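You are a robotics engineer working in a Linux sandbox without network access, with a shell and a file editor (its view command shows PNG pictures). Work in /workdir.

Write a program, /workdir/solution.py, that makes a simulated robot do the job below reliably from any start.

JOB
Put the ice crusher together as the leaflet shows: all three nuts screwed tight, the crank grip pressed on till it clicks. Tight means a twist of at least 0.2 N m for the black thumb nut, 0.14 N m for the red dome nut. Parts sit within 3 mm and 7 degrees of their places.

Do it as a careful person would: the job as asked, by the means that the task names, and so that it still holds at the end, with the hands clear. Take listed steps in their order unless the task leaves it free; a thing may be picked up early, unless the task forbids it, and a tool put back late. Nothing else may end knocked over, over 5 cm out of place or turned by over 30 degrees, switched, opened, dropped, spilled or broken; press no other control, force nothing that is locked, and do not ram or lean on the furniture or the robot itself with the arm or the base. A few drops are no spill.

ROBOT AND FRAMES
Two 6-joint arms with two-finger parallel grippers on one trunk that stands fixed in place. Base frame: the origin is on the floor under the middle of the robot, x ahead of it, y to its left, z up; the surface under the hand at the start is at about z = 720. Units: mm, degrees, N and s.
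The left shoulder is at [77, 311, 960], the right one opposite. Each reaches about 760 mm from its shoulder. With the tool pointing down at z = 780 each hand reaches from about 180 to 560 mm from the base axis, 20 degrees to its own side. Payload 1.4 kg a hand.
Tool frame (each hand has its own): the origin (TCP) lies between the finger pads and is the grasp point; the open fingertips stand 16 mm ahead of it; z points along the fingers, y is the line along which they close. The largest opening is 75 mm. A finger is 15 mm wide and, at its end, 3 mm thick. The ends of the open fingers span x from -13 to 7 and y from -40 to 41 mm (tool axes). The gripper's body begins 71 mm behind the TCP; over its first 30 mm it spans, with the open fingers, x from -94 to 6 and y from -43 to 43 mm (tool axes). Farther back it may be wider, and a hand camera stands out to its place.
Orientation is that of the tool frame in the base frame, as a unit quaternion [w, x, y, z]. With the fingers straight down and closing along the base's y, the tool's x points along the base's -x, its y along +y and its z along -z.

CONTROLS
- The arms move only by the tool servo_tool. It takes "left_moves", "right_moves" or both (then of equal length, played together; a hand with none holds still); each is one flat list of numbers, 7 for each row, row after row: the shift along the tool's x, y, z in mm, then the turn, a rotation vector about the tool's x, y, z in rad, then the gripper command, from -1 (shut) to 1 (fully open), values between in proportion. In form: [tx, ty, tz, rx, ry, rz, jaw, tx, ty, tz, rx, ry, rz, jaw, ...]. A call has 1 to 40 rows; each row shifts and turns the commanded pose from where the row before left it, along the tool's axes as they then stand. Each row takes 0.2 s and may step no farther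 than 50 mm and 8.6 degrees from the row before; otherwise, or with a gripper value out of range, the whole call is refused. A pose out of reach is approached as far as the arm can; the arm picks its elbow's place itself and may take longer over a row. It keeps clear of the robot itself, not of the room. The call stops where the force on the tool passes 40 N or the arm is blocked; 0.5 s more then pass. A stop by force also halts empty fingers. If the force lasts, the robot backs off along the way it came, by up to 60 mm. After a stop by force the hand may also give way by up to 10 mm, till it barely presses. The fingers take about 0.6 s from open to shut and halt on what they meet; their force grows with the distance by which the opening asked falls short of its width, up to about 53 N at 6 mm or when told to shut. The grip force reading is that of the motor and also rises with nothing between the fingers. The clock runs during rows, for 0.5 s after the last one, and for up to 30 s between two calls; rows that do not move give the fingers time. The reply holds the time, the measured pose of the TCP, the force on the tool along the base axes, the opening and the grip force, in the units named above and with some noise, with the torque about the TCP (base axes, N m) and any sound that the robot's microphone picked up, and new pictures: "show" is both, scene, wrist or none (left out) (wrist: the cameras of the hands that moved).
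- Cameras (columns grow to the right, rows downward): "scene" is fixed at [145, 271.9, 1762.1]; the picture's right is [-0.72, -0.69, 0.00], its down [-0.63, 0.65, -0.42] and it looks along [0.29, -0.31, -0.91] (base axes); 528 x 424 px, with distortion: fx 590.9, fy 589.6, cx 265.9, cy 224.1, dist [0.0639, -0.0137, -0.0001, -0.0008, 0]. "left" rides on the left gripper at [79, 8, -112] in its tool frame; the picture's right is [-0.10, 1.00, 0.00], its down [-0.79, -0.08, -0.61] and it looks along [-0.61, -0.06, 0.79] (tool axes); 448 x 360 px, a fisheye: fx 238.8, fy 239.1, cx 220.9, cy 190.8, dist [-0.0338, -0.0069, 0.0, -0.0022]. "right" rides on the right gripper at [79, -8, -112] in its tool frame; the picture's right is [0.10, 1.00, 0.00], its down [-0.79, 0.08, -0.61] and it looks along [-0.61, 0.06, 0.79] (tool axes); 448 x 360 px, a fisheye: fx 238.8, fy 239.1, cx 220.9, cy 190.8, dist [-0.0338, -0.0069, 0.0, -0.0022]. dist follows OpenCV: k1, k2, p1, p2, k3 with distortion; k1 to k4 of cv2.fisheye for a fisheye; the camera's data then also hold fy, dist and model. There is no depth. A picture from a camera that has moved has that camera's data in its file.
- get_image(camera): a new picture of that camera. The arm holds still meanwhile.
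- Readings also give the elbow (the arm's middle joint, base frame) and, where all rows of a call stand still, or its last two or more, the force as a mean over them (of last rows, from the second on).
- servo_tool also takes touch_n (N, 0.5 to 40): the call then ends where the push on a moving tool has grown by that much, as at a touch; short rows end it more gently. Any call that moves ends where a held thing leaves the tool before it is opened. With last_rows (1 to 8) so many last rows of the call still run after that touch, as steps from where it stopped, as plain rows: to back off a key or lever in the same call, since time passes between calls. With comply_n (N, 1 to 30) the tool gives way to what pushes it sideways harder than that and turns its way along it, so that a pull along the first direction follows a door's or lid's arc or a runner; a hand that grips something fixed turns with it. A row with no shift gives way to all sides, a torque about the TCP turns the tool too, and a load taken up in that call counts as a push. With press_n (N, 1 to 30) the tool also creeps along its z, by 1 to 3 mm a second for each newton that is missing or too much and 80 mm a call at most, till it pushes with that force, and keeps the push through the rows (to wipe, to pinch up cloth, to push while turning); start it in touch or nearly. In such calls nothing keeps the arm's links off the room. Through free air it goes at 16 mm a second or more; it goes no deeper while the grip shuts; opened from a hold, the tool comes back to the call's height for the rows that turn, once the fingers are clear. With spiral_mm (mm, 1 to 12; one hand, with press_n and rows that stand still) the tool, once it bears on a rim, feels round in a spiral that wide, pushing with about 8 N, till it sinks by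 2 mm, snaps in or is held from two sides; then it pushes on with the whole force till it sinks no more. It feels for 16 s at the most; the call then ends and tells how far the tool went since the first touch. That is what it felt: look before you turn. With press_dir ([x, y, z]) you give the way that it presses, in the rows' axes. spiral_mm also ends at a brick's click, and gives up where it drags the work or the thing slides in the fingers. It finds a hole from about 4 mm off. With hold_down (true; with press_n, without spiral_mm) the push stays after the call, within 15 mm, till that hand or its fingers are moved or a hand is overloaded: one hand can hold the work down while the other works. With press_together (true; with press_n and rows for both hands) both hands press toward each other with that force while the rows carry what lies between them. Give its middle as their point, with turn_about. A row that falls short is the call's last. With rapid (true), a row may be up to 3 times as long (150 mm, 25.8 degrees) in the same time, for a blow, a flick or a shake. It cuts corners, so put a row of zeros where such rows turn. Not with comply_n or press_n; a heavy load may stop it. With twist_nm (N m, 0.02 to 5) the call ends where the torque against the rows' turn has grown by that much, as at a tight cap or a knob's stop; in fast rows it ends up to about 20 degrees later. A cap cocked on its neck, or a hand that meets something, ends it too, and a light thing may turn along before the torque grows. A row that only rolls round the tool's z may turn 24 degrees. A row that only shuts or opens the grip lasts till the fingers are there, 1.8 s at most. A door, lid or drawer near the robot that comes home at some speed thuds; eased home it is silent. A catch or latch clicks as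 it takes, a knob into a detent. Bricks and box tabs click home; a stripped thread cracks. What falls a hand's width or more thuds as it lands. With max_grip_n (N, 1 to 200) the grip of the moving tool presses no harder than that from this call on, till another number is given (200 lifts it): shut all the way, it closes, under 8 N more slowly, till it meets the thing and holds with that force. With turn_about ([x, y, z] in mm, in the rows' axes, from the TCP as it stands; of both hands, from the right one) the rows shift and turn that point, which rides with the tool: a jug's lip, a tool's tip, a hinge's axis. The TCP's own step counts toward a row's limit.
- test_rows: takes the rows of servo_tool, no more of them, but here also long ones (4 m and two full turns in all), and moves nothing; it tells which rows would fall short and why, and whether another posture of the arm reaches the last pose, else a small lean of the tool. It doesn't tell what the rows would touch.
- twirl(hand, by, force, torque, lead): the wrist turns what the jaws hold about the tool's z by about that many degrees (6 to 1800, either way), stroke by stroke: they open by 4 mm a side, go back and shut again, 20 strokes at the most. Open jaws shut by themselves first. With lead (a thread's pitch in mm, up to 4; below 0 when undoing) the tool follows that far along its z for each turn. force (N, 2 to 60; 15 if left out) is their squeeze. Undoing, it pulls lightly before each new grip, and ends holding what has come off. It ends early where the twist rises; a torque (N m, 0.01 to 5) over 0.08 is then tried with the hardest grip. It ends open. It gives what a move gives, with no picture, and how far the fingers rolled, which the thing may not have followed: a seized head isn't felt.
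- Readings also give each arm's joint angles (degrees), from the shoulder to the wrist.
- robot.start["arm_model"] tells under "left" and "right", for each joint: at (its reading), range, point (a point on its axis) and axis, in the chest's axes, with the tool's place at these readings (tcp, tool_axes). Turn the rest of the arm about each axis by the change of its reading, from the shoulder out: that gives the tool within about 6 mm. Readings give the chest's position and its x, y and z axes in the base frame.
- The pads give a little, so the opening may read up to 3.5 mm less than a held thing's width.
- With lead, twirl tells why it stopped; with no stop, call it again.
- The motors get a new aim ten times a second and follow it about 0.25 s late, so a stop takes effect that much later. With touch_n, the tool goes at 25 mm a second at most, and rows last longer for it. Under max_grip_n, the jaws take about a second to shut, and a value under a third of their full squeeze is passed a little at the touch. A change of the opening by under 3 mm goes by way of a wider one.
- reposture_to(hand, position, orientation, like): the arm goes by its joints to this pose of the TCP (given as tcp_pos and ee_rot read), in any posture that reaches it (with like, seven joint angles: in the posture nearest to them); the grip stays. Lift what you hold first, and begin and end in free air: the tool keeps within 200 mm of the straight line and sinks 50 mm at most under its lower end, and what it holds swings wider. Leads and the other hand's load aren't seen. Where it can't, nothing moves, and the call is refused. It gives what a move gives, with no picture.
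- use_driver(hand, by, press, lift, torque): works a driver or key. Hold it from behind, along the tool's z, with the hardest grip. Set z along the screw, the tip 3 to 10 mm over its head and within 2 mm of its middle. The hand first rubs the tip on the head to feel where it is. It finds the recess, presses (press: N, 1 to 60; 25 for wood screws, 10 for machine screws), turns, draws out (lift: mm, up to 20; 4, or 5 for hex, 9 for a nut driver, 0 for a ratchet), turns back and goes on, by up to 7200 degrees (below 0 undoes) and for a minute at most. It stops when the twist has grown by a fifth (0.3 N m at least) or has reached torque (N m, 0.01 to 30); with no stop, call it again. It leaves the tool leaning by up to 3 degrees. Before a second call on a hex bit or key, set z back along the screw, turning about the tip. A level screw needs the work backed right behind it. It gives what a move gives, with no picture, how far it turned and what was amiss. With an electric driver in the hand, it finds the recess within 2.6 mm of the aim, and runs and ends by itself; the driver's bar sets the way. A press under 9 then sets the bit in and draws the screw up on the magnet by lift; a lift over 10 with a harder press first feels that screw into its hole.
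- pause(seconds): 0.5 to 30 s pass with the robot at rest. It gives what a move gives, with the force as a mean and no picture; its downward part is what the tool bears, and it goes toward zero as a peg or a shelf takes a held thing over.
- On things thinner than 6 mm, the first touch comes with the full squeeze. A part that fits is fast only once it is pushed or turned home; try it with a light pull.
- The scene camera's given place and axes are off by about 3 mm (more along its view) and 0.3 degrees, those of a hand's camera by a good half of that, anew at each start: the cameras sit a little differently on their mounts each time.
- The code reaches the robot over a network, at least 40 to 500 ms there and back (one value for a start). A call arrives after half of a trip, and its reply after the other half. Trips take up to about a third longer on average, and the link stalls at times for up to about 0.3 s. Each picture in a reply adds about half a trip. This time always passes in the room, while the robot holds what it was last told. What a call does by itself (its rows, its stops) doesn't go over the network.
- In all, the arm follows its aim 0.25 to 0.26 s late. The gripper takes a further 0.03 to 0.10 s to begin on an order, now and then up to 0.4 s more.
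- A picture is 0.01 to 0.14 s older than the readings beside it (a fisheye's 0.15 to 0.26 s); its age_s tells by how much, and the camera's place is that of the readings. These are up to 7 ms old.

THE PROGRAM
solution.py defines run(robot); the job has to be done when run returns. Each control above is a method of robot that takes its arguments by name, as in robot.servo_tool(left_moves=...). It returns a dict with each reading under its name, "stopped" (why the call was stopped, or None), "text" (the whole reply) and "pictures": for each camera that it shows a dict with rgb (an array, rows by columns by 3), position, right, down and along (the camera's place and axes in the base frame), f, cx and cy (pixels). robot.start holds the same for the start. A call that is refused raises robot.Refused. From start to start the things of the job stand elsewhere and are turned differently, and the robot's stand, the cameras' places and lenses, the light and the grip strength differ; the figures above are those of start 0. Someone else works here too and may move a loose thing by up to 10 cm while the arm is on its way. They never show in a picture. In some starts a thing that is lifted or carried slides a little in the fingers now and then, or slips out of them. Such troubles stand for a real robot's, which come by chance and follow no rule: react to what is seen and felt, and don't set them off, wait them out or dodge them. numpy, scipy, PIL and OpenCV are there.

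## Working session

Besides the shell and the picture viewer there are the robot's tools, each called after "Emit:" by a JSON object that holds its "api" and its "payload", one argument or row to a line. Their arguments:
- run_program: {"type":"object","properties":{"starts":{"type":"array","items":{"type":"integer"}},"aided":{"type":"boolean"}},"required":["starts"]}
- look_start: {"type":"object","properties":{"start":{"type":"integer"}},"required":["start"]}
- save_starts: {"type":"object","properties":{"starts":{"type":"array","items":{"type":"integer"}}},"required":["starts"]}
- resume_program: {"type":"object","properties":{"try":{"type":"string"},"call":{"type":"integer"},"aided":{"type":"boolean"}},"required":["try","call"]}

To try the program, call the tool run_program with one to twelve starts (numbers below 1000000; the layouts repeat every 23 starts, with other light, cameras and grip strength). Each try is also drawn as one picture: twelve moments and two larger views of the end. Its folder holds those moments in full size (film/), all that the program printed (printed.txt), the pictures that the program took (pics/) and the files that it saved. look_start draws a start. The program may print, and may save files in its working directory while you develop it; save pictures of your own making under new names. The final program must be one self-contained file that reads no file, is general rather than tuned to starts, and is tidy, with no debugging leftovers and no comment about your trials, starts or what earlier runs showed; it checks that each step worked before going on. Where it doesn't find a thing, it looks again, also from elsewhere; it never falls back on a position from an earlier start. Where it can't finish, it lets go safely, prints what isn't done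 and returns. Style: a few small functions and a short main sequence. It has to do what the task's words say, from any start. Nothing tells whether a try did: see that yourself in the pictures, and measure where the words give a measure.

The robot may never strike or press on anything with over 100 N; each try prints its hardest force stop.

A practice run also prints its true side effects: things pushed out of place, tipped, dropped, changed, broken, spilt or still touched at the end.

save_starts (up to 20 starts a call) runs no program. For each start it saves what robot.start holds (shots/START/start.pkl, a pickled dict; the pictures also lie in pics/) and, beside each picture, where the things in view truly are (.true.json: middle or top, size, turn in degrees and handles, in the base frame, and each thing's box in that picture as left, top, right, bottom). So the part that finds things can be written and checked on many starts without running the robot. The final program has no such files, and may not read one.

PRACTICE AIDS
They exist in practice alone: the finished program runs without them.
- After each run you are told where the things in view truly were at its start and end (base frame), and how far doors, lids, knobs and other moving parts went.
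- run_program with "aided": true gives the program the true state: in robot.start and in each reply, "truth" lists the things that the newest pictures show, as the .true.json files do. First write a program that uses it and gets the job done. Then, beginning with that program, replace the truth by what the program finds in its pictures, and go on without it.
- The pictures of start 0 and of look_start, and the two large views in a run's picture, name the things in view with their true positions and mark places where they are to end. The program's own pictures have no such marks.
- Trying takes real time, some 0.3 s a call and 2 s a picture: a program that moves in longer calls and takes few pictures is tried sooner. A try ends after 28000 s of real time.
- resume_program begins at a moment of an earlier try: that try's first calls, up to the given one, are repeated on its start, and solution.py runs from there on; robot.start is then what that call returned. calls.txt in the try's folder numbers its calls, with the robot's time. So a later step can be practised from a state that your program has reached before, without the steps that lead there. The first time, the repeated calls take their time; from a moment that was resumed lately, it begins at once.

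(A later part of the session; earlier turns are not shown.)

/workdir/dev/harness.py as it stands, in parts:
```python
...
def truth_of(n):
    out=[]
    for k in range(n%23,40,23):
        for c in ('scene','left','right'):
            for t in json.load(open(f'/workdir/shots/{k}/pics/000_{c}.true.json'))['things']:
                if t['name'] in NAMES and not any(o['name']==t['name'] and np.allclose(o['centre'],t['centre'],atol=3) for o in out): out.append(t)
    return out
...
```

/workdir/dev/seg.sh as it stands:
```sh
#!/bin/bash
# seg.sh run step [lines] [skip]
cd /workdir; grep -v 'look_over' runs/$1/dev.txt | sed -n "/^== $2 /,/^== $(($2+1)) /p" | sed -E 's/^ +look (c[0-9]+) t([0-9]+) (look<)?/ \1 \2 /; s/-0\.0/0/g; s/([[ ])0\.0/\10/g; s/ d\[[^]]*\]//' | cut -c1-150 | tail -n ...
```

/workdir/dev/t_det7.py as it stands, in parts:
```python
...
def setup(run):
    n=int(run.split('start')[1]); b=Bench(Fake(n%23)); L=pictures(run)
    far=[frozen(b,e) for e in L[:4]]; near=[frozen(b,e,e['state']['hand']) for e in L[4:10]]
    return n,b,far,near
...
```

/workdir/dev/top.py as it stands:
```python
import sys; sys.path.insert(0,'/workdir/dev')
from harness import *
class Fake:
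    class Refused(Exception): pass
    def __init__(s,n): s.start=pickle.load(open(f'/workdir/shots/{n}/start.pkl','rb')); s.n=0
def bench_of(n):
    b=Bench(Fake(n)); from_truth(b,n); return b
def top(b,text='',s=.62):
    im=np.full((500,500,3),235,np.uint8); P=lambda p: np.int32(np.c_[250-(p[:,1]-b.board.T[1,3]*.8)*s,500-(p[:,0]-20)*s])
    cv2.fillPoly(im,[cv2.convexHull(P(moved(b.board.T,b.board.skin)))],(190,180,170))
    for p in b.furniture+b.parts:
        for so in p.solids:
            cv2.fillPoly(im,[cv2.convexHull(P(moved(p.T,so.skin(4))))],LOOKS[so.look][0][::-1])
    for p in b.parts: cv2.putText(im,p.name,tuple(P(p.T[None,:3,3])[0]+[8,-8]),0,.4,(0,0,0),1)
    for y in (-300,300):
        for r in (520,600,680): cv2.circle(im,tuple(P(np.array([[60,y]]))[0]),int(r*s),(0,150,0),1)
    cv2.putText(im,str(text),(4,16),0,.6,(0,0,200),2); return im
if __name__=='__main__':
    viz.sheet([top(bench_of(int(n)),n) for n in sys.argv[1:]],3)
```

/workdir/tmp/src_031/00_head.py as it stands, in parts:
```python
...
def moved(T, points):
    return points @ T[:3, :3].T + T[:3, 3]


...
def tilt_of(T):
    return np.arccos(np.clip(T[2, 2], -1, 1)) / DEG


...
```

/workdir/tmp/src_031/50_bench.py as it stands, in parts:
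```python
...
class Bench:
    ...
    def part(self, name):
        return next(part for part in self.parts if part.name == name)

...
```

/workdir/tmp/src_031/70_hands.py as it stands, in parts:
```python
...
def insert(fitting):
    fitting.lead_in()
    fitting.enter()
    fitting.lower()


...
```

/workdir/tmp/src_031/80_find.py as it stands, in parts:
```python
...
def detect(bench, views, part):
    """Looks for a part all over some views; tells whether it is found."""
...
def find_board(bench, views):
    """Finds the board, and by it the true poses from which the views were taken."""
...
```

View /workdir/tmp/m.png

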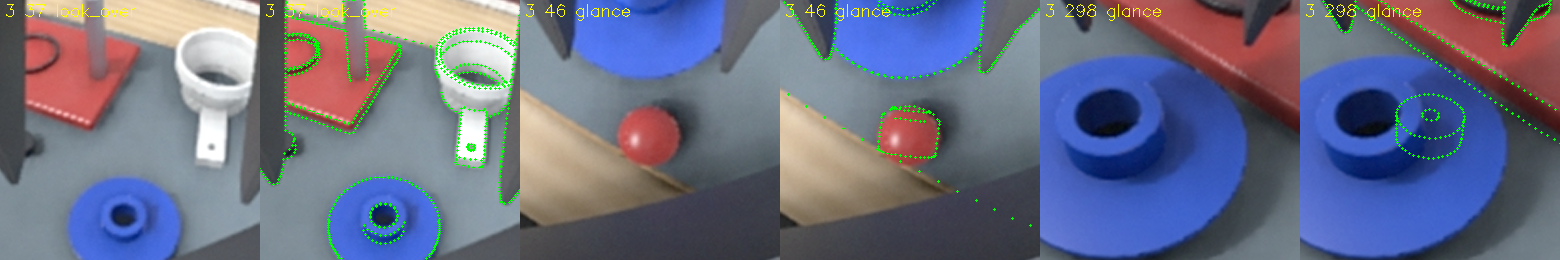

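```bash
cd /workdir; cat dev/t_det7.py; ls dev; cat src/20_parts.py | sed -n 1,90p
```

```text
import sys; sys.path.insert(0,'/workdir/dev')
from t_det import *
def setup(run):
    n=int(run.split('start')[1]); b=Bench(Fake(n%23)); L=pictures(run)
    far=[frozen(b,e) for e in L[:4]]; near=[frozen(b,e,e['state']['hand']) for e in L[4:10]]
    return n,b,far,near
if __name__=='__main__':
    n,b,far,near=setup(sys.argv[1]); find_board(b,far); V=far+near
    for p in b.parts: p.put(b.board.T)
    for name in EASIEST_FIRST[:5]:
        p=b.part(name); detect(b,V,p); print(name,[(round(f.support,2),round(f.score,2),f.T[:3,3].round().tolist(),round(tilt_of(f.T))) for f in sorted(b.results,key=lambda f:-f.support)[:4]])
    ims=[]
    for v in V:
        c=v.project(np.array([[618,175,726.]]))[0]; ims.append(tile(v,c,40,300,False))
    sheet(ims,5)
__pycache__
base0.py
boxfit.py
crk.py
crk2.py
diag.py
ed.py
exp.py
exp2.py
harness.py
inhand.py
inhand2.py
inhand3.py
kin0.py
last.sh
load.py
models0.py
mont.py
ovl.py
ovm.py
plan.py
plan_crank.py
plan_lying.py
probe_head.py
seg.sh
slides.py
sum.sh
t_arc.py
t_arm.py
t_arm2.py
t_board.py
t_c2.py
t_c3.py
t_c4.py
t_c5.py
t_chest.py
t_chest2.py
t_col.py
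t_crank.py
t_det.py
t_det2.py
t_det3.py
t_det4.py
t_det5.py
t_det6.py
t_det7.py
t_drift.py
t_finger.py
t_finger2.py
t_flank.py
t_geom.py
t_hand.py
t_hand2.py
t_hex.py
t_hex2.py
t_hex3.py
t_hex4.py
t_l.py
t_mount.py
t_near.py
t_route.py
t_sag.py
t_show.py
t_steel.py
t_stiff.py
t_track.py
t_trunk.py
t_trunk2.py
t_trunk3.py
t_trunk4.py
t_v.py
t_v2.py
t_world.py
tl.py
top.py
tr.py
tune.py
viz.py
# ---------------------------------------------------------------- the parts, each with its foot at the origin

TABLE, BOARD = 720, 729                 # heights
STUD, PIN = 78.2, 62.4                  # from the shaft to a stud and to the crank's pin
SIDES = (-1, 1)


def hole(radius, top, at=(0, 0)):
    return tube('hole', 0, radius, top - 1, top + .05, at)


def bore(radius, top=1):
    """A hole that shows from below too."""
    return tube('hole', 0, radius, -.05, top + .05)


def wings(look, low, high):
    return [solid for s in SIDES for solid in (box(look, (32 * s, 91.3 * s), (-12, 12), (low, high)),
                                               hole(3.3, high, (s * STUD, 0)))]


def post(x):
    return [tube('steel', 0, 9, 13, 111.7, (x, 0)), tube('steel', 0, 2.8, 111.7, 133, (x, 0)),
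            tube('thread', 0, 2.8, 133, 146.5, (x, 0))]


SHAPES = {
    'board': [box('mat', (-298, 298), (-147.5, 147.5), (0, 9))],
    'stand': [box('red', (-99.3, 99.3), (-59.3, 59.3), (0, 14.5)), tube('black', 27, 29.5, 14.5, 21.6),
              *post(-STUD), *post(STUD)],
    'cup': [Lathe('steel', [(0, 0), (25, 0), (28.9, 68.3), (25.7, 68.3), (22, 3), (0, 3)]), hole(22, 3)],
    'housing': [tube('red', 29.8, 34.1, 0, 33.8), tube('red', 0, 10, 0, 6), box('red', (-31, 31), (-4, 4), (0, 5.5)),
                tube('steel', 0, 4, 6, 116), tube('thread', 0, 3, 116, 125.5), *wings('red', 22, 33.8)],
    'bush': [tube('brass', 0, 10, 0, 11.7), bore(4, 11.7)],
    'ring': [tube('steel', 23.3, 29.4, 0, 39)],
    'rotor': [Lathe('dull', [(0, 0), (16, 0), (16, 20), (9.5, 27), (9.6, 86), (0, 86)]), tube('steel', 0, 9.6, 86, 87.5),
              tube('steel', 0, 7.3, 87.5, 97.7), bore(4.1, 97.7)],
    'hopper': [Lathe('white', [(30.3, 0), (34, 0), (34, 11.2), (42.7, 35.4), (42.7, 49.5), (39, 49.5), (39, 35.4),
                               (30.3, 11.2), (30.3, 0)]), *wings('white', 0, 11.2)],
    'lid': [Lathe('blue', [(0, 0), (38, 0), (38, 4.7), (44, 4.7), (44, 8.6), (16.8, 8.6), (16.8, 23.7), (0, 23.7)]),
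            hole(10.3, 23.7)],
    'crank': [tube('steel', 0, 12.4, 0, 9.8), prism('hole', 6, 13.2, (8.8, 9.85), phase=30),
              box('steel', (10, 70.8), (-6.5, 6.5), (0, 9)), tube('steel', 0, 2.6, 9, 21, (PIN, 0))],
    'nut': [tube('black', 0, 7.4, 0, 4), tube('black', 0, 12.5, 4, 14.6), bore(3.1, 14.6)],
    'dome': [Lathe('red', [(0, 0), (12.2, 0), (12.2, 14.8), (8.1, 18.3), (0, 20)]), bore(3.1)],
    'grip': [Lathe('black', [(0, 0), (7.4, 0), (7.4, 11), (11.1, 19.3), (11.1, 31), (6, 33.3), (0, 33.8)])],
}

# weight; the pinch's width, its distance from the axis and heights for the fingertips; the part beneath and the seat's
# height on it; and heights over that seat at which the part first touches, clears all and is let go.
Kind = collections.namedtuple('Kind', 'weight width aside tips base seat entry clear release')
KINDS = {
    'stand': Kind(0, 18, 0, (45, 70), None, 0, 0, 0, 0),
    'cup': Kind(1.3, 57, 0, (48,), 'stand', 16, 5.6, 8, 0),
    'housing': Kind(2.9, 8, 0, (62, 78), 'stand', 90, 34.5, 35, 0),
    'bush': Kind(.3, 20, 0, (1.5,), 'housing', 6, 120, 120, 52),
    'ring': Kind(2.7, 59, 0, (26,), 'housing', 3.5, 30.5, 122, 12),
    'rotor': Kind(2.6, 19, 0, (42, 58), 'housing', 18, 108, 108, 0),
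    'hopper': Kind(.8, 4, 41, (38,), 'stand', 124, 22.5, 92, 0),
    'nut': Kind(.2, 25, 0, (2.5,), 'stand', 135.5, 11.3, 12, 6),
    'lid': Kind(.5, 33.5, 0, (11,), 'rotor', 60, 22.8, 48, 0),
    'crank': Kind(.6, 22.5, 0, (1,), 'rotor', 88, 9.7, 20, 0),
    'dome': Kind(.2, 24.4, 0, (2.5,), 'housing', 116.5, 9.3, 10, 6.3),
    'grip': Kind(.1, 22, 0, (16,), 'crank', 10.5, 11.3, 12, 0),
}

WINGED = ('board', 'stand', 'housing', 'hopper', 'crank')           # the others are round

# The leaflet's order, with each seat's place along the part beneath.
STEPS = (('cup', 0), ('housing', 0), ('bush', 0), ('ring', 0), ('rotor', 0), ('hopper', 0), ('nut', -STUD), ('nut', STUD),
         ('lid', 0), ('crank', 0), ('dome', 0), ('grip', PIN))


def finger(s):
    """The three convex pieces of a finger whose pad lies at y = 0."""
    tip = [(6.8, 0, 13.7), (6.8, 2.3, 13.7), (.4, 0, 15.8), (.4, 2.3, 15.8), (-8, 0, 12)]
    waist = [(-28.7, .4, -14), (-28.7, 2.4, -14), (6.8, 0, -12.8), (6.8, 7.2, -12.8)]
    knee = [(-44, 1.8, -31), (-44, 6, -31), (-44, 1.8, -70), (-44, 24.3, -70), (-44, 20, -51.6)]
    front = [(8.7, 21, -51.6), (8.7, 24.3, -70), (8.7, 2, -70)]
    heel = [(-94, 2, -57), (-94, 2, -70), (-94, 20, -70), (-94, 20, -60)]
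    return [Hull('hand', np.array(c) * [1, s, 1]) for c in (tip + waist, waist + knee + front, knee + heel)]


def hand_body(s):
    """Palm, motors and camera of the left (1) or right (-1) hand."""
    camera = [(x, 8 * s + y, z) for y in (-12, 12) for x, z in ((70, -119), (88, -105), (102, -123), (84, -138))]
    return [box('hand', (-96, 8), (-46, 46), (-86, -63)), prism('hand', 8, 64, (-170, -86), (-44, 0)),
            box('hand', (-14, 85), (8 * s - 5, 8 * s + 5), (-138, -124)), Hull('hand', camera)]
```

```bash
cd /workdir; cat src/60_plan.py
```

```text
# ---------------------------------------------------------------- choosing a hand and a pinch

HOVER = 45
PITCHES, ODD_PITCHES = (0, 15, 30, 42, 52), (-45, -36, -28, 58)
FINGERTIP = np.array([(7, 0, 14.5), (0, 0, 16), (-9, 0, 12), (-28, 0, -14)])
POST = np.array([STUD, 0, 0])
TURNS, HUB_FLATS = range(0, 360, 15), (-30, 30, 150, 210)


def raised(T, by):
    return shift(z=by) @ T


def turned(T, degrees):
    return pose(T[:3, 3], (spin(2, degrees) @ T)[:3, :3])


def withdrawn(T, by):
    """A hand's pose farther up, with the same things between its fingers; near the chest it also moves ahead."""
    way = np.array([.5 * (T[0, 3] < 215), 0, 1])
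    return shift(*by * (way - T[:3, 1] * (T[:3, 1] @ way))) @ T


def span(part, pinch):
    """How wide a part is between the pads: across its axis, or from foot to top."""
    return np.ptp(part.skin[:, 2]) if abs(pinch[2, 1]) > .7 else KINDS[part.name].width


def pinch_at(tip, pitch, aside=0):
    """The hand's pose in a part's frame with the fingertips at this height."""
    drop = -moved(aimed(0, pitch), FINGERTIP)[:, 2].min()
    return shift(-1.5 - pitch / (20 if pitch > 0 else 6.5), aside, tip + drop) @ aimed(0, pitch)


def pinches(name, pitches):
    """The hand's possible poses in a part's frame, each with its pitch."""
    kind, places = KINDS[name], [spin(2, turn) for turn in (HUB_FLATS if name == 'crank' else TURNS)]
    if name == 'stand':
        places = [shift(STUD) @ place for place in places if place[0, 0] < .6]
    for tip, pitch, s in itertools.product(kind.tips, pitches, SIDES if kind.aside else (1,)):
        if name != 'stand' or pitch >= 30 + 10 * (tip < 70):
            yield from ((place @ pinch_at(tip, pitch, s * kind.aside), pitch) for place in places)


class Chooser:
    """Rates poses of a hand by how well they are reached and how clear of things they are."""

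    def __init__(self, bench, part=None):
        self.room, self.known, self.mishaps, self.rotor = Room(bench, part), {}, bench.mishaps, bench.part('rotor')
        self.chest = bench.chest.skin[bench.chest.skin[:, 0] > 120]

    def cost(self, arm, T, width, heights, fine=0):
        """Fine moves want a well bent elbow."""
        key = arm.side, width, heights, fine, *T[:3].round(1).ravel()
            self.known[key] = self.rate(arm, T, width, heights, fine)

    def rate(self, arm, T, width, heights, fine):
        joints = np.array([arm.model.joints_for(withdrawn(T, h)) for h in (heights[0], heights[-1])])
        free = min(map(leeway, joints))
        if free < 0:
            return np.inf
        hulls = hand_hulls(arm, min(width, 75))
        gap = self.room.limb_gap(raised(T, heights[0]), joints[0])
        for at in (withdrawn(T, h) for h in heights if gap >= 2.5):
            gap = min(gap, self.room.gap(hulls, at, 12), self.chest_gap(hulls, at))
        if gap < 2.5:
            return np.inf
        straight = max(75 - joints[:, 2].mean(), 0) ** 2 / 300
        unlucky = sum(abs(joints[0] - q).max() < 20 for side, q in self.mishaps if side == arm.side)
        return 12 / (free + 3) + 12 / gap + abs(joints[0, 4:]).sum() / 60 + fine * straight + 1.5 * unlucky

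    def chest_gap(self, hulls, T):
        """The robot keeps its hand, and the camera a little less so, away from its chest."""
        points = moved(inv(T), self.chest[np.linalg.norm(self.chest - T[:3, 3], axis=1) < 200])
        return min(hull.distance(points - offset).min(initial=99) - (3 if k == 3 else 16)
                   for k, (hull, offset) in enumerate(hulls))

    def opening(self, arm, part, pinch):
        """The cost of pinching a part, and the opening to come down with: a narrower one if there is little room."""
        for spare, risk in ((26, 0), (13, 2)):
            width = span(part, pinch) + spare
            cost = self.cost(arm, part.T @ pinch, width, (0, 20, HOVER), .3) + risk
            if cost < np.inf:
                break
        return cost, width

    def taking(self, arm, part, pinch):
        return self.opening(arm, part, pinch)[0]

    def fitting(self, arm, part, goal, pinch):
        """The cost of fitting a part that is held so, if its seat is at the goal."""
        kind, width, T = KINDS[part.name], span(part, pinch), goal @ pinch
        heights = kind.release, (kind.release + kind.entry) / 2, kind.entry + 10, kind.clear + 25
        return self.cost(arm, T, width + 10, heights) + self.cost(arm, T, width, (kind.entry,), 3) / 3

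    def meshing(self, arm, crank, goal, pinch, trial):
        """The cost of the handier of the two turns from the goal that fit the rotor's hexagon, and that turn."""
        turn = (heading(self.rotor.T[:2, 0]) + trial - heading(goal[:2, 0])) % 60
        return min((self.fitting(arm, crank, goal @ spin(2, a), pinch) + abs(a) / 40, a) for a in (turn, turn - 60))

    def swinging(self, arm, crank, goal, pinch):
        """The crank goes on only where the hexagon lets it, and is then swung to the goal."""
        costs = [self.meshing(arm, crank, goal, pinch, trial)[0] for trial in (-12, 12)]
        return (sum(costs) + self.fitting(arm, crank, goal, pinch)) / 3


def choose(bench, part, goals):
    """The best (arm, pinch, goal) by which one pinch takes the part to one of the goals; None if there is none."""
    chooser, best = Chooser(bench, part), (np.inf, None)
    rate = chooser.swinging if part.name == 'crank' else chooser.fitting
    for arm, (pinch, pitch) in itertools.product(bench.arms, pinches(part.name, PITCHES) if tilt_of(part.T) < 45 else ()):
        cost = abs(pitch - 15) / 25 + chooser.taking(arm, part, pinch)
        for goal in goals if cost < best[0] else ():
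            total = cost + rate(arm, part, goal, pinch)
            if total < best[0]:
                best = total, (arm, pinch, goal)
    return best[1]


def grasps(bench, part):
    """Every (cost, arm, pinch) that takes a loose part, whichever way up it lies; less firm ones are the last resort."""
    chooser, tilt, pitches = Chooser(bench, part), tilt_of(part.T), PITCHES + ODD_PITCHES
    if tilt < 45:
        firm = [pinch for pinch, _ in pinches(part.name, pitches)]
    else:
        waist = moved(part.T, (KINDS[part.name].tips[0] + 6) * UP)
        floor = bench.ground(waist[None])[0]
        yaws = TURNS if tilt > 135 else heading(part.T[:2, 2]) + np.arange(0, 360, 90 if part.radius < 25 else 180)
        firm = [inv(part.T) @ shift(*waist[:2], floor) @ spin(2, yaw) @ pinch_at(max(waist[2] - floor - 7, 2.5), pitch)
                for yaw in yaws for pitch in pitches]
        firm = [raised(pinch, max(2 - moved(pinch, FINGERTIP)[:, 2].min(), 0) * (pinch[2, 2] < -.3)) for pinch in firm]

    def rated(options, risk):
        costs = [(chooser.taking(arm, part, pinch) + risk, arm, pinch) for pinch in options for arm in bench.arms]
        return [option for option in costs if option[0] < np.inf]

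    options = rated(firm, 0)
    if min((cost for cost, _, _ in options), default=9) > 5:
        hands = [part.T @ pinch for pinch in firm]
        eased = [raised(T, 4.5) for T in hands] + [shift(*s * 4.5 * np.cross(UP, T[:3, 1])) @ T for T in hands for s in SIDES]
        eased += [turned(T, a) for T in hands for a in (-15, 15) if 45 < tilt < 135]
        options += rated([inv(part.T) @ T for T in eased], 1.5)
    return sorted(options, key=lambda option: option[0])


class Rests:
    """The free places on the board for a part, the nearest to the stand and the robot first."""

    def __init__(self, bench, part):
        self.part, self.board, self.chooser = part, bench.board.T, Chooser(bench, part)
        self.taken = cKDTree(np.vstack([self.chooser.room.few, *bench.kept_free])[:, :2])
        grid = moved(self.board, np.array(list(itertools.product(range(-260, 261, 26), range(-121, 122, 22), [9]))))
        room = self.taken.query(grid[:, :2])[0] - np.ptp(part.skin[:, 1]) / 2
        liking = np.linalg.norm(grid - bench.part('stand').T[:3, 3] * [.7, .7, 1], axis=1) - 4 * np.minimum(room, 50)
        self.spots = [grid[k] for k in np.argsort(liking) if room[k] > 14]

    def ways(self, arm, pinch, spot, tilt):
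        """Each (cost, hand's pose) for setting the part down at a spot, with its axis tilted about so far."""
        part = self.part
        for pitch in (-30, -15, *PITCHES):
            held = aimed(0, pitch) @ inv(pinch)
            skin, askew = moved(held, part.skin), abs(tilt_of(held) - tilt)
            foot = np.r_[moved(held, part.middle)[:2], skin[:, 2].min()]
            for turn in TURNS if askew < 22 else ():
                place = shift(*spot) @ spin(2, turn) @ shift(*-foot)
                points, T = moved(place, skin[::9]), place @ aimed(0, pitch)
                cost = askew / 4 + self.chooser.cost(arm, T, span(part, pinch) + 14, (0, HOVER), .3)
                if (cost < np.inf and (abs(moved(inv(self.board), points)[:, :2]) < [296, 146]).all()
                        and self.taken.query(points[:, :2])[0].min() > 12):
                    yield cost, T


def choose_detour(bench, part, goals):
    """The (arm, pinch, hand's pose) for laying a part down so that it is easier to take to its seat, or None."""
    rests, options, tilt = Rests(bench, part), {}, 90 * round(tilt_of(part.T) / 90)
    for cost, arm, pinch in grasps(bench, part):
        options.setdefault((arm, round(pinch[2, 2], 1), round(pinch[2, 0], 1)), (cost, arm, pinch))
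    for aim, spot in itertools.product(sorted({max(tilt - 90, 0), tilt}), rests.spots[:12] + rests.spots[12::6]):
        plans = [(cost + more, arm, pinch, T) for cost, arm, pinch in options.values()
                 for more, T in rests.ways(arm, pinch, spot, aim)]
        alike, tried = 30 if aim == 90 or part.name in WINGED else 360, set()
        for _, arm, pinch, T in sorted(plans, key=lambda plan: plan[0]):
            facing_way = heading((T @ inv(pinch))[:2, 2 if aim == 90 else 0]) % 360 // alike
            if facing_way not in tried and promising(bench, part, T @ inv(pinch), goals):
                return arm, pinch, T
            tried.add(facing_way)


def settled(part, T):
    """The pose into which a part tips when it is let go at T: on its foot, on its side or on its head."""
    tilt, middle = tilt_of(T), moved(T, part.middle)
    by = (90 * round(tilt / 90) - tilt) * unit(np.cross(UP, T[:3, 2]))
    return from_twist(np.r_[middle, by]) @ shift(*-middle) @ T


def promising(bench, part, T, goals):
    """Whether, from T, one more pinch would take the part to its seat, or onto its foot if it lies on its side."""
    before = part.local, part.parent, part.info
    bench.lay(part, settled(part, T))
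    if tilt_of(T) > 45:
        good = any(cost < 6 and pinch[2, 2] < -.6 for cost, _, pinch in grasps(bench, part))
    else:
        good = not goals or choose(bench, part, goals) is not None
    part.put(*before)
    return good


def hindrance(bench, part):
    """The loose part that keeps the hands from another one, or None."""
    loose = [other for other in bench.known[1:] if other.parent is None and other is not part]
    for other in sorted(loose, key=lambda other: np.linalg.norm((other.T - part.T)[:2, 3]) - other.radius)[:3]:
        info, other.info = other.info, None
        freed = grasps(bench, part)
        other.info = info
        if freed:
            return other


def barred(bench):
    """The loose parts that the growing assembly would keep the hands from."""
    future, parts, furniture = {'stand': bench.part('stand')}, [], bench.furniture
    for part, (name, x) in zip(bench.parts[1:], STEPS):
        if part in bench.known and part.parent is None and not any(cost < 7 for cost, _, _ in grasps(bench, part)):
            parts.append(part)
        future[name] = Body(name, SHAPES[name], shift(x, 0, KINDS[name].seat), future[KINDS[name].base])
        bench.furniture = bench.furniture + [future[name]]
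    bench.furniture = furniture
    return parts


def facing(T, other):
    """The stand is alike at both ends: T, or T turned end for end, whichever is more like the other pose."""
    return T @ spin(2, 180 * (T[:3, 0] @ other[:3, 0] < 0))


def trailed(T, post):
    """The stand's pose once a post has been pulled to this point; it swings about the other one."""
    return shift(*post[:2], BOARD) @ spin(2, heading(post - moved(T, -POST))) @ shift(*-POST)


def choose_pull(bench, stand, berth):
    """The (arm, pinch, stand's pose) that pull the post which lags most some way toward its place."""
    ends = [(T, moved(facing(berth, T) - T, POST)) for T in (stand.T, stand.T @ spin(2, 180))]
    for T, way in sorted(ends, key=lambda end: -np.linalg.norm(end[1])):
        stand.put(T, None, FLAT)
        plan = choose(bench, stand, [trailed(T, moved(T, POST) + unit(way) * np.clip(np.linalg.norm(way), 10, 55))])
        if plan:
            return plan
    raise Setback('no hand can pull the stand nearer')


def handy(bench, T, reach):
    """Whether a stand at T is well within reach, with the board under both posts."""
    points = moved(T, np.outer((0, -1, 1), POST))
    radii = np.hypot(points[:, 0] - 60, abs(points[:, 1]) - 300)
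    return radii[0] < reach and radii.max() < reach + 25 and points[:, 0].min() > 300 and bench.ground(points, -5).min() == BOARD


def glide(start, end, pace):
    """Poses on the way from one pose to another, at most so many mm or degrees apart."""
    step = to_twist(inv(start) @ end)
    return [start @ from_twist(step * k) for k in np.linspace(0, 1, int(np.linalg.norm(step) / pace) + 2)]


def choose_berth(bench, stand):
    """The nearest place within reach to drag the stand to, and the parts that lie in the way."""
    plate, options = stand.solids[0], []
    loose = [(part, moved(part.T, thinned(part.skin, 8))) for part in bench.known if not part.parent and part is not stand]
    for x, y, turn in itertools.product(range(-150, 151, 25), range(-60, 61, 15), (-20, 0, 20)):
        T = bench.board.T @ shift(x, y, BOARD - TABLE) @ spin(2, turn)
        T = facing(T, stand.T)
        if handy(bench, T, 520) and (bench.ground(moved(T, plate.corners)) == BOARD).all():
            way = [inv(at) for at in glide(stand.T, T, 20)]
            blocking = [part for part, skin in loose if min(plate.distance(moved(back, skin)).min() for back in way) < 18]
            cost = np.linalg.norm(to_twist(inv(stand.T) @ T)) + sum(15 + part.radius for part in blocking)
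            options.append((cost, T, blocking))
    if not options:
        raise Setback('there is no place within reach for the stand')
    return min(options, key=lambda option: option[0])[1:]


def choose_view(bench, point, arms, skip=0, distances=(60, 110, 170, 240)):
    """A hand and a pose from which its camera sees a point well; skip passes over the best ones."""
    chooser, options = Chooser(bench), []
    for arm, pitch, turn, distance in itertools.product(arms, (0, 20, 40), (-45, 0, 45), distances):
        yaw = heading(point - arm.model.shoulder[:3, 3]) + turn
        T = shift(*point) @ aimed(yaw, pitch) @ shift(-40 + distance / 4, 0, -distance)
        cost, eye = chooser.cost(arm, T, 75, (-12, 0)), (T @ arm.camera.local)[:3, 3]
        if cost < np.inf:
            aims = point + 12 * np.array([(1, 0, 0), (-1, 0, 0), (0, 1, 0), (0, -1, 0), (0, 0, 1)]) - eye
            hidden = cast(bench.known, eye, unit(aims))[0] < np.linalg.norm(aims, axis=1) - 35
            options.append((cost + distance * (1 + pitch / 70) / 60 + 2 * hidden.sum(), arm, T))
    if not options:
        raise Setback('no place to look from')
    return sorted(options, key=lambda option: option[0])[3 * skip % len(options)][1:]


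def choose_strokes(bench, nut, axis):
    """The (arm, pinch, first and last angle) that turn a nut about its axis farthest in one stroke."""
    room, turns, best = Room(bench, nut), np.arange(-240, 241, 5), (-np.inf, None)
    for arm, pitch in itertools.product(bench.arms, (15, 30, 42, 52, 62)):
        pinch, hulls = pinch_at(3.5, pitch), hand_hulls(arm, KINDS[nut.name].width + 10)
        poses = [axis @ spin(2, turn) @ pinch for turn in turns]
        joints = np.array([[arm.model.joints_for(raised(T, h)) for h in (0, 30)] for T in poses])
        runs, count = ndimage.label([min(map(leeway, q)) > 3 and q[0, 2] > 40 and room.gap(hulls, T, 6) > 3
                                     for T, q in zip(poses, joints)])
        for run in range(1, count + 1):
            arc = turns[runs == run]
            worth = min(np.ptp(arc), 200) - pitch
            if np.ptp(arc) >= 60 and worth > best[0]:
                best = worth, (arm, pinch, min(arc[-1] - 5, arc.mean() + 100), max(arc[0] + 5, arc.mean() - 100))
    return best[1]
```

```bash
cd /workdir; sed -n 1,30p dev/t_det.py | cut -c1-260; cat > dev/t_surv.py <<'E'
import sys; sys.path.insert(0,'/workdir/dev')
from t_det7 import *
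for run in sys.argv[1:]:
    n,b,far,near=setup(run); find_board(b,far); V=far+near; TR=truth_of(n%23)
    for p in b.parts: p.put(b.board.T)
    detect(b,far,b.part('stand')); s=run[4:]
    for p in sorted(b.parts,key=lambda p:EASIEST_FIRST.index(p.name)):
        ok=detect(b,V,p)
        if not ok: s+=' | %s LOST'%p.name; continue
        c=moved(p.T,p.middle); R=[f for f in b.results if np.linalg.norm(moved(f.T,p.middle)-c)<14]
        t=min((t for t in TR if NAMES[t['name']]==p.name),key=lambda t:np.linalg.norm(t['centre']-c))
        g=lambda F:'%.0f/%.2f'%max(((f.edges,f.support) for f in F),default=(0,0))
        flat=[f for f in R if tilt_of(f.T)<5]; lean=[f for f in R if 5<=tilt_of(f.T)<45]; ly=[f for f in R if 45<=tilt_of(f.T)<135]
        if ly and max(f.edges for f in ly)>.5*max([f.edges for f in flat+lean]+[0]) or tilt_of(p.T)>3 or t['tilt']>3:
            s+=' | %s T%d/%.0f flat %s lean %s ly %s'%(p.name,t['tilt'],tilt_of(p.T),g(flat),g(lean),g(ly))
    print(s,flush=True)
E
(python3 dev/t_surv.py 031_start{3,17,1,4,14,8} 029_start{2,6,7} > tmp/s1.txt 2>&1 &  python3 dev/t_surv.py 031_start{0,5,15,16,19,22} 029_start{9,12,13} > tmp/s2.txt 2>&1; wait) & 
bash dev/seg.sh 031_start0 9 90
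```

```text
import sys; sys.path.insert(0,'/workdir/dev')
from ovl import *
from top import Fake
def frozen(b,e,hand=None):
    s=e['shot']; arm=b.arms[s['side']=='right']; arm.hand.put(s['hand'] if hand is None else hand,None,s['info']); arm.camera.local=s['mount']
    for k,f in zip(SIDES,arm.fingers): f.local=shift(y=k*s['width']/2)
    return View(picture(e),arm.camera,[]).freeze(arm,b.chest)
def setup(n):
    b=Bench(Fake(n)); L=pictures('025_start%d'%n)
    return b,[frozen(b,e) for e in L[:4]],[frozen(b,e,e['state']['hand']) for e in L[4:10]]
if __name__=='__main__':
    n=int(sys.argv[1]); b,far,near=setup(n); T=truth_of(n)
    t=next(t for t in T if NAMES[t['name']]=='board')
    b.board.put(shift(430,-100,720)@spin(2,-90)); t0=time.time()
    lat=Lattice(b,far,(650,380),8); print(time.time()-t0)
    c=lat.candidates(b.board,0,2); print(time.time()-t0,[(round(s,2),P[:3,3],round(heading(P[:2,0]))) for s,P in c],t['centre'],t['yaw'])
    im0=np.uint8(255*lat.sure[1][...,[0,1,2]].clip(0,1)).transpose(1,0,2)[::-1]
    b.board.put(shift(*t['centre'][:2],720)@spin(2,t['yaw']),None,FLAT); t0=time.time()
    lat=Lattice(b,near); print(time.time()-t0)
    pal=np.array([(30,30,30),(0,40,60),(0,0,255),(255,0,0),(0,220,220),(255,255,255),(255,0,255),(0,255,0)])
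    ims=[cv2.resize(np.uint8((lat.sure[k]@pal).clip(0,255)).transpose(1,0,2)[::-1],(675,360),interpolation=0) for k in (0,2,4,7,10)]+[cv2.resize(im0,(675,360))]
    sheet(ims,2)
    for p in b.parts:
        t0=time.time(); c=lat.candidates(p,0,4)
        ts=[t for t in T if NAMES[t['name']]==p.name]
        print(p.name,'%.1fs'%(time.time()-t0),[('%.2f'%s,'%.0f'%min(np.linalg.norm(moved(P,p.middle)-t['centre']) for t in ts)) for s,P in c],[t['tilt'] for t in ts])
        p.put(c[0][1],None,FLAT)
== 9 crank c371 t850 cpu 222
 c376 863 read_hexagon<g r lid sup 0.53 err[0.7 0.9 -0.2] tilt 0/0 st 0.49[-0.1 0.5]
 c381 878 read_hexagon<g l lid sup 0.38 err[1.6 0.1 -0.4] tilt 0/0 st 0.41[0.2 0.8]
  hexagon c381 t878 err 0
 take crank c381 t878 right pitch 30 at [282.9 -79.3 731.7] q [ 48.  19. 155. -32.  13. -50.]
 c386 891 glance r crank sup 0.66 err[1.0 -3.0 -0.3] tilt 14/13 yaw 1
 c388 894 glance r crank sup 0.72 err[0.5 -3.4 -0.1] tilt 14/12 yaw 1
 c392 900 glance r crank sup 0.66 err[-1.6 -7.9 2.4] tilt 13/13 yaw 7
  width 22.4
 c395 909 approach r crank sup 0.36 err[-4.4 -2.8 2.1] tilt 1/0 yaw 6 st 0.50[-0.3 1.2]
  q [ 35.  39.  52.  56.  14. -23.]
   swing to 52 T z968 tilt 2 ph -8 rot -66
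 c402 921 hover r crank sup 0.49 err[-6.1 0.9 1.6] tilt 3/4 yaw 6 st 0.42[-0.4 1.0]
   land c404 [-0.6 -0.8] rise -4.3 h inf T z952 tilt 2 ph -8 rot -66
   sunk c405 [-0.5 -0.7] rise -9.8 h inf T z947 tilt 1 ph -8 rot -66
   -> True (0, 0)
 c408 932 hover r crank sup 0.49 err[-6.1 0.3 2.0] tilt 3/4 yaw 6 st 0.40[0 0.8]
   land c414 [-3.3 1.3] rise 0.3 h inf T z947 tilt 2 ph -5 rot -66
   scan c415 [-2.8 0.8] rise 0.4 h 0.1 T z947 tilt 2 ph -5 rot -66
   scan c416 [-1.7 -0.7] rise 0.6 h 0.4 T z947 tilt 2 ph -5 rot -66
   scan c417 [-0.1 -0.4] rise 0.3 h 0.1 T z947 tilt 2 ph -5 rot -66
   scan c418 [1.4 -1.2] rise 0.4 h 0.3 T z947 tilt 3 ph -5 rot -66
   scan c419 [2.4 -1.6] rise 0.6 h 0.5 T z948 tilt 3 ph -5 rot -66
   scan c420 [5.7 -3.7] rise 1.0 h 1.1 T z949 tilt 4 ph -6 rot -66
   -> False (3, 0)
   swing to 56 T z947 tilt 2 ph -3 rot -66
 c425 972 hover r crank sup 0.49 err[-5.4 -1.6 2.0] tilt 3/4 yaw 4 st 0.41[0.4 0.3]
   land c429 [-6.9 1.2] rise -0.1 h inf T z946 tilt 1 ph -2 rot -66
   scan c430 [-6.6 1.7] rise -0.2 h -0.1 T z946 tilt 1 ph -2 rot -66
   scan c431 [-5.5 0.3] rise -0.3 h -0.2 T z946 tilt 2 ph -3 rot -66
   scan c432 [-4.2 1.4] rise -0.6 h -0.4 T z946 tilt 2 ph -2 rot -66
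   scan c433 [-3.3 0.8] rise -7.5 h -7.4 T z938 tilt 1 ph -2 rot -66
   sunk c434 [-3.6 1.6] rise -10.1 h -10.1 T z936 tilt 1 ph -1 rot -67
   -> True (5.5, 0)
   swing to 56 T z936 tilt 2 ph -2 rot -67
   lowered 2.2 T z935 tilt 2 ph -2 rot -67
   swing to 90 T z939 tilt 2 ph 6 rot -40
 c440 1008 check_seat<release r crank sup 0.36 err[-0.3 0.1 0.2] tilt 8/7 yaw 1 st 0.47[-0.3 0.7]
 c443 1013 check_seat<release r crank sup 0.37 err[-0.4 0.6 0.7] tilt 8/7 yaw 1 st 0.44[-0.1 1.3]
 c446 1018 check_seat<release r crank sup 0.48 err[-1.1 0.3 0.5] tilt 8/7 yaw 2 st 0.41[-0.3 0.6]
Setback: the crank does not sit right.
 c451 1026 glance r stand sup 0.49 err[1.3 1.3 -0.4] tilt 0/0
 c454 1032 check_seat<recover r crank sup 0.40 err[0.6 0 0.1] tilt 8/7 yaw 1 st 0.45[0.4 0.6]
 c457 1036 check_seat<recover r crank sup 0.30 err[-0.1 1.0 0.3] tilt 8/6 yaw 2 st 0.37[0.3 1.3]
 c460 1041 read_hexagon<g r lid sup 0.45 err[0.7 1.0 -0.4] tilt 0/0 st 0.45[0.3 0.5]
 c465 1054 read_hexagon<g l lid sup 0.35 err[0.8 0.2 0.1] tilt 0/0 st 0.42[0.3 0.6]
  hexagon c465 t1054 err -11
 take crank c465 t1054 right pitch 52 at [482.3 14.3 928.3] q [ 45.  29.  84.  25. -29.  24.]
 c470 1068 glance r crank sup 0.20 err[17.9 -12.4 7.9] tilt 8/6 yaw -43
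 c474 1073 glance r crank sup 0.15 err[12.8 -14.0 12.7] tilt 8/14 yaw -40
Setback: the fingers missed the crank.
 c486 1092 glance r stand sup 0.48 err[1.5 0.9 -0.5] tilt 0/0
 c489 1097 check_seat<recover r crank sup 0.14 err[14.7 -6.0 -2.6] tilt 6/5 yaw -28 st 0.39[0.3 0.6]
 c492 1101 check_seat<recover r crank sup 0.27 err[3.6 1.6 -3.6] tilt 6/7 yaw -2 st 0.35[0.3 0.8]
 search crank c492 t1101
 detect crank True c501 t1118 [657.1 -265.0 720.0] tilt 0 best 0.36
 c504 1127 read_hexagon<g r lid sup 0.41 err[-0.2 1.5 -0.2] tilt 0/0 st 0.39[-0.7 1.3]
 c509 1141 read_hexagon<g l lid sup 0.28 err[1.0 -0.4 -0.1] tilt 0/0 st 0.34[0.2 0.6]
  hexagon c509 t1141 err 10
Setback: no hand can take the crank.
 c516 1157 glance r stand sup 0.47 err[1.3 1.2 -0.5] tilt 0/0
 search crank c516 t1157
 detect crank True c525 t1171 [656.1 -266.4 720.0] tilt 0 best 0.33
 c528 1179 read_hexagon<g r lid sup 0.39 err[0.6 1.1 -0.3] tilt 0/0 st 0.40[-0.1 1.0]
 c533 1193 read_hexagon<g l lid sup 0.30 err[0.2 0.1 -0.2] tilt 0/0 st 0.31[-0.5 0.1]
  hexagon c533 t1193 err -1
Setback: no hand can take the crank.
 c542 1213 glance r stand sup 0.49 err[1.4 1.2 -0.5] tilt 0/0
 search crank c542 t1213
 detect crank True c551 t1228 [656.6 -266.6 720.0] tilt 0 best 0.33
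 c554 1236 read_hexagon<g r lid sup 0.42 err[0.9 1.0 -0.3] tilt 0/0 st 0.40[0.2 0.9]
 c557 1242 read_hexagon<g r lid sup 0.45 err[0.1 0.8 0.1] tilt 0/0 st 0.39[-0.4 0.9]
  hexagon c557 t1242 err 12
Setback: no hand can take the crank.
 c564 1256 glance r stand sup 0.48 err[1.2 1.2 -0.5] tilt 0/0
 search crank c564 t1256
 detect crank True c573 t1271 [656.3 -266.8 720.0] tilt 0 best 0.33
 c576 1279 read_hexagon<g r lid sup 0.41 err[0.9 0.7 -0.3] tilt 0/0 st 0.40[0.3 0.7]
 c581 1295 read_hexagon<g l lid sup 0.38 err[0.1 -0.8 0.2] tilt 0/0 st 0.33[-0.3 0.8]
  hexagon c581 t1295 err 18
Setback: no hand can take the crank.
 c588 1313 glance r stand sup 0.49 err[1.6 0.6 -0.5] tilt 0/0
 search crank c588 t1313
 detect crank True c597 t1327 [656.3 -266.6 720.0] tilt 0 best 0.33
 c600 1337 read_hexagon<g r lid sup 0.42 err[0.8 0.6 -0.2] tilt 0/0 st 0.43[0.2 0.5]
 c605 1350 read_hexagon<g l lid sup 0.26 err[0.8 -0.7 -0.2] tilt 0/0 st 0.35[0 0.4]
  hexagon c605 t1350 err 16
Setback: no hand can take the crank.
Stopped: the crank could not be fitted. Not done: crank, dome, grip.
```

```bash
cd /workdir; grep -E 'look c(440|443|446|454|457) ' runs/031_start0/dev.txt | cut -c1-130;  bash dev/seg.sh 031_start14 9 230 | grep -v '  scan' | cut -c1-110 | head -100
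```

```text
  look c440 t1008 check_seat<release r crank sup 0.36 d[-0.1 -0.7 2.7 1.3 2.5 -7.1] err[-0.3 0.1 0.2] tilt 8/7 yaw 1 st 0.47[-0.3 
  look c443 t1013 check_seat<release r crank sup 0.37 d[-0.2 -0.7 3.1 -0.5 2.6 -8.4] err[-0.4 0.6 0.7] tilt 8/7 yaw 1 st 0.44[-0.1
  look c446 t1018 check_seat<release r crank sup 0.48 d[0.3 -0.5 3.4 -0.9 3.2 -8.9] err[-1.1 0.3 0.5] tilt 8/7 yaw 2 st 0.41[-0.3 
  look c454 t1032 check_seat<recover r crank sup 0.40 d[-0.3 -0.8 2.9 -0.0 2.8 -8.2] err[0.6 -0.0 0.1] tilt 8/7 yaw 1 st 0.45[0.4 
  look c457 t1036 check_seat<recover r crank sup 0.30 d[-0.1 -0.4 2.4 0.3 1.6 -7.8] err[-0.1 1.0 0.3] tilt 8/6 yaw 2 st 0.37[0.3 1
== 9 crank c364 t847 cpu 221
 c369 862 read_hexagon<g r lid sup 0.41 err[1.9 -3.9 -0.2] tilt 0/0 st 0.49[0.9 -4.4]
 c374 876 read_hexagon<g l lid sup 0.55 err[2.9 -5.1 -0.3] tilt 0/0 st 0.59[1.5 -4.5]
  hexagon c374 t876 err -5
 take crank c374 t876 left pitch 42 at [293.4 93.4 729.0] q [-28.  29. 136.   2. -38.  69.]
 c377 883 glance l crank sup 0.84 err[2.8 -1.1 0] tilt 0/0 yaw -2
 c379 886 glance l crank sup 0.81 err[2.8 -3.0 0] tilt 0/0 yaw -2
 c383 892 glance l crank sup 0.68 err[4.2 -1.4 0.3] tilt 0/1 yaw -3
  width 21.6
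 c386 900 approach l crank sup 0.28 err[2.1 -4.4 0.6] tilt 1/1 yaw -3 st 0.63[1.1 -4.7]
  q [-30.  30.  73.  42. -18.  27.]
   swing to 81 T z973 tilt 4 ph -2 rot 26
 c391 907 hover l crank sup 0.30 err[2.4 -4.7 0.5] tilt 4/4 yaw -2 st 0.51[1.2 -4.8]
   land c393 [0 0.1] rise -2.0 h inf T z951 tilt 4 ph -3 rot 26
   sunk c395 [-0.7 3.3] rise -9.6 h -7.4 T z944 tilt 3 ph -2 rot 26
   -> True (0, 0)
 c400 924 hover l crank sup 0.27 err[2.2 -4.4 1.3] tilt 4/4 yaw -2 st 0.52[1.2 -4.8]
   land c403 [-3.0 0.5] rise 0.6 h inf T z944 tilt 4 ph -4 rot 26
   -> False (3, 0)
   swing to 80 T z945 tilt 4 ph -4 rot 26
 c413 955 hover l crank sup 0.27 err[1.7 -5.2 1.4] tilt 4/4 yaw -2 st 0.52[1.2 -5.7]
   land c419 [-5.3 0.5] rise 0 h inf T z944 tilt 4 ph -4 rot 26
   -> False (5.5, 0)
   swing to 87 T z946 tilt 4 ph 3 rot 26
 c432 1001 hover l crank sup 0.24 err[2.5 -5.6 1.7] tilt 4/4 yaw -2 st 0.51[1.5 -6.0]
   land c438 [-2.6 1.5] rise 0.5 h inf T z944 tilt 4 ph 2 rot 26
   -> False (3, 1.5)
   swing to 132 T z944 tilt 5 ph -12 rot 26
 c447 1037 hover l crank sup 0.29 err[2.0 -3.9 0.9] tilt 5/4 yaw -2 st 0.51[1.4 -4.9]
   land c449 [-2.5 -1.0] rise -0.2 h inf T z944 tilt 4 ph -13 rot 26
   -> False (3, -1.5)
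   swing to 82 T z945 tilt 5 ph -1 rot 24
 c461 1067 hover l crank sup 0.27 err[2.3 -4.5 1.7] tilt 5/4 yaw -1 st 0.52[1.6 -5.8]
   land c466 [-3.4 -0.1] rise 0.2 h inf T z944 tilt 3 ph 0 rot 24
   -> False (3, 0)
   swing to 94 T z944 tilt 4 ph 13 rot 23
 c479 1108 hover l crank sup 0.24 err[2.7 -5.1 0.9] tilt 4/4 yaw -2 st 0.49[1.6 -5.7]
   land c481 [-5.2 0.3] rise -0.6 h inf T z944 tilt 3 ph 13 rot 23
   -> False (5.5, 0)
   swing to 125 T z946 tilt 6 ph -17 rot 24
 c494 1145 hover l crank sup 0.31 err[2.3 -3.7 0.8] tilt 5/4 yaw -1 st 0.50[1.4 -4.4]
   land c500 [-2.4 2.5] rise -0.5 h inf T z944 tilt 4 ph -17 rot 24
   -> False (3, 1.5)
   swing to 103 T z946 tilt 5 ph 21 rot 23
 c512 1185 hover l crank sup 0.29 err[3.0 -3.8 0.4] tilt 5/4 yaw -2 st 0.51[1.7 -3.9]
   land c514 [-2.3 -0.9] rise -0.6 h inf T z944 tilt 4 ph 21 rot 23
   -> False (3, -1.5)
   swing to 120 T z944 tilt 6 ph -20 rot 22
 c525 1212 hover l crank sup 0.28 err[1.9 -3.7 0.4] tilt 5/4 yaw -2 st 0.49[0.6 -4.4]
   land c529 [-3.1 -0.5] rise -0.9 h inf T z944 tilt 4 ph -21 rot 22
   -> False (3, 0)
   swing to 110 T z943 tilt 5 ph 29 rot 22
 c538 1242 hover l crank sup 0.31 err[2.1 -3.9 0] tilt 6/4 yaw -1 st 0.50[0.6 -4.3]
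   land c541 [-4.4 -0.6] rise -1.2 h inf T z944 tilt 4 ph 29 rot 22
   -> False (5.5, 0)
Setback: the crank does not go on.
 set_down crank c551 t1277 [352.3 -13.8 746.5] pitch 42
 c554 1284 set_down l crank sup 0.49 err[0.2 -0.8 0.6] tilt 2/1 yaw -1
 c559 1292 glance l crank sup 0.84 err[1.5 -0.1 1.2] tilt 0/0 yaw -2
 c563 1299 glance l stand sup 0.57 err[1.7 -4.4 -0.4] tilt 0/0
 search crank c563 t1299
 detect crank True c576 t1329 [353.1 -14.3 729.0] tilt 0 best 0.88
 c581 1349 read_hexagon<g r lid sup 0.45 err[2.2 -3.4 -0.3] tilt 0/0 st 0.49[1.0 -4.1]
 c584 1356 read_hexagon<g r lid sup 0.48 err[1.1 -4.0 0.1] tilt 0/0 st 0.47[0.2 -5.6]
  hexagon c584 t1356 err -3
 take crank c584 t1356 right pitch 30 at [353.1 -14.3 729.0] q [ 42.  34. 121.  -6.  17. -28.]
 c587 1367 glance r crank sup 0.86 err[1.4 -2.4 0] tilt 0/0 yaw -1
 c592 1374 glance r crank sup 0.78 err[1.8 -1.9 0] tilt 0/0 yaw -2
 c596 1381 glance r crank sup 0.52 err[-1.0 -4.8 1.1] tilt 1/0 yaw 4
  width 22.3
 c599 1390 approach r crank sup 0.39 err[-0.7 -7.1 1.5] tilt 4/4 yaw 4 st 0.52[-0.1 -5.1]
  q [ 37.  36.  57.  53.   9. -19.]
   swing to 78 T z975 tilt 5 ph -6 rot 21
 c606 1401 hover r crank sup 0.41 err[-1.2 -6.5 0.9] tilt 5/5 yaw 3 st 0.47[0.4 -4.5]
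   land c608 [-1.5 0] rise -8.4 h inf T z947 tilt 4 ph -6 rot 21
   sunk c609 [-1.6 -0.1] rise -10.1 h inf T z946 tilt 4 ph -6 rot 21
   -> True (0, 0)
 c612 1412 hover r crank sup 0.41 err[-0.8 -5.4 1.5] tilt 5/6 yaw 3 st 0.48[0.5 -3.9]
   land c614 [-2.7 -0.4] rise -0.8 h inf T z946 tilt 5 ph -5 rot 21
   sunk c618 [-1.3 -0.3] rise -10.3 h -9.7 T z937 tilt 4 ph -2 rot 18
   -> True (3, 0)
   swing to 78 T z935 tilt 4 ph -1 rot 17
   lowered 2.2 T z936 tilt 4 ph -1 rot 17
   swing to 88 T z938 tilt 5 ph 3 rot 23
 c624 1439 check_seat<release r crank sup 0.33 err[1.3 -5.0 0.6] tilt 6/7 yaw -0 st 0.48[-0.3 -3.8]
== 10 dome c624 t1439 cpu 274
```

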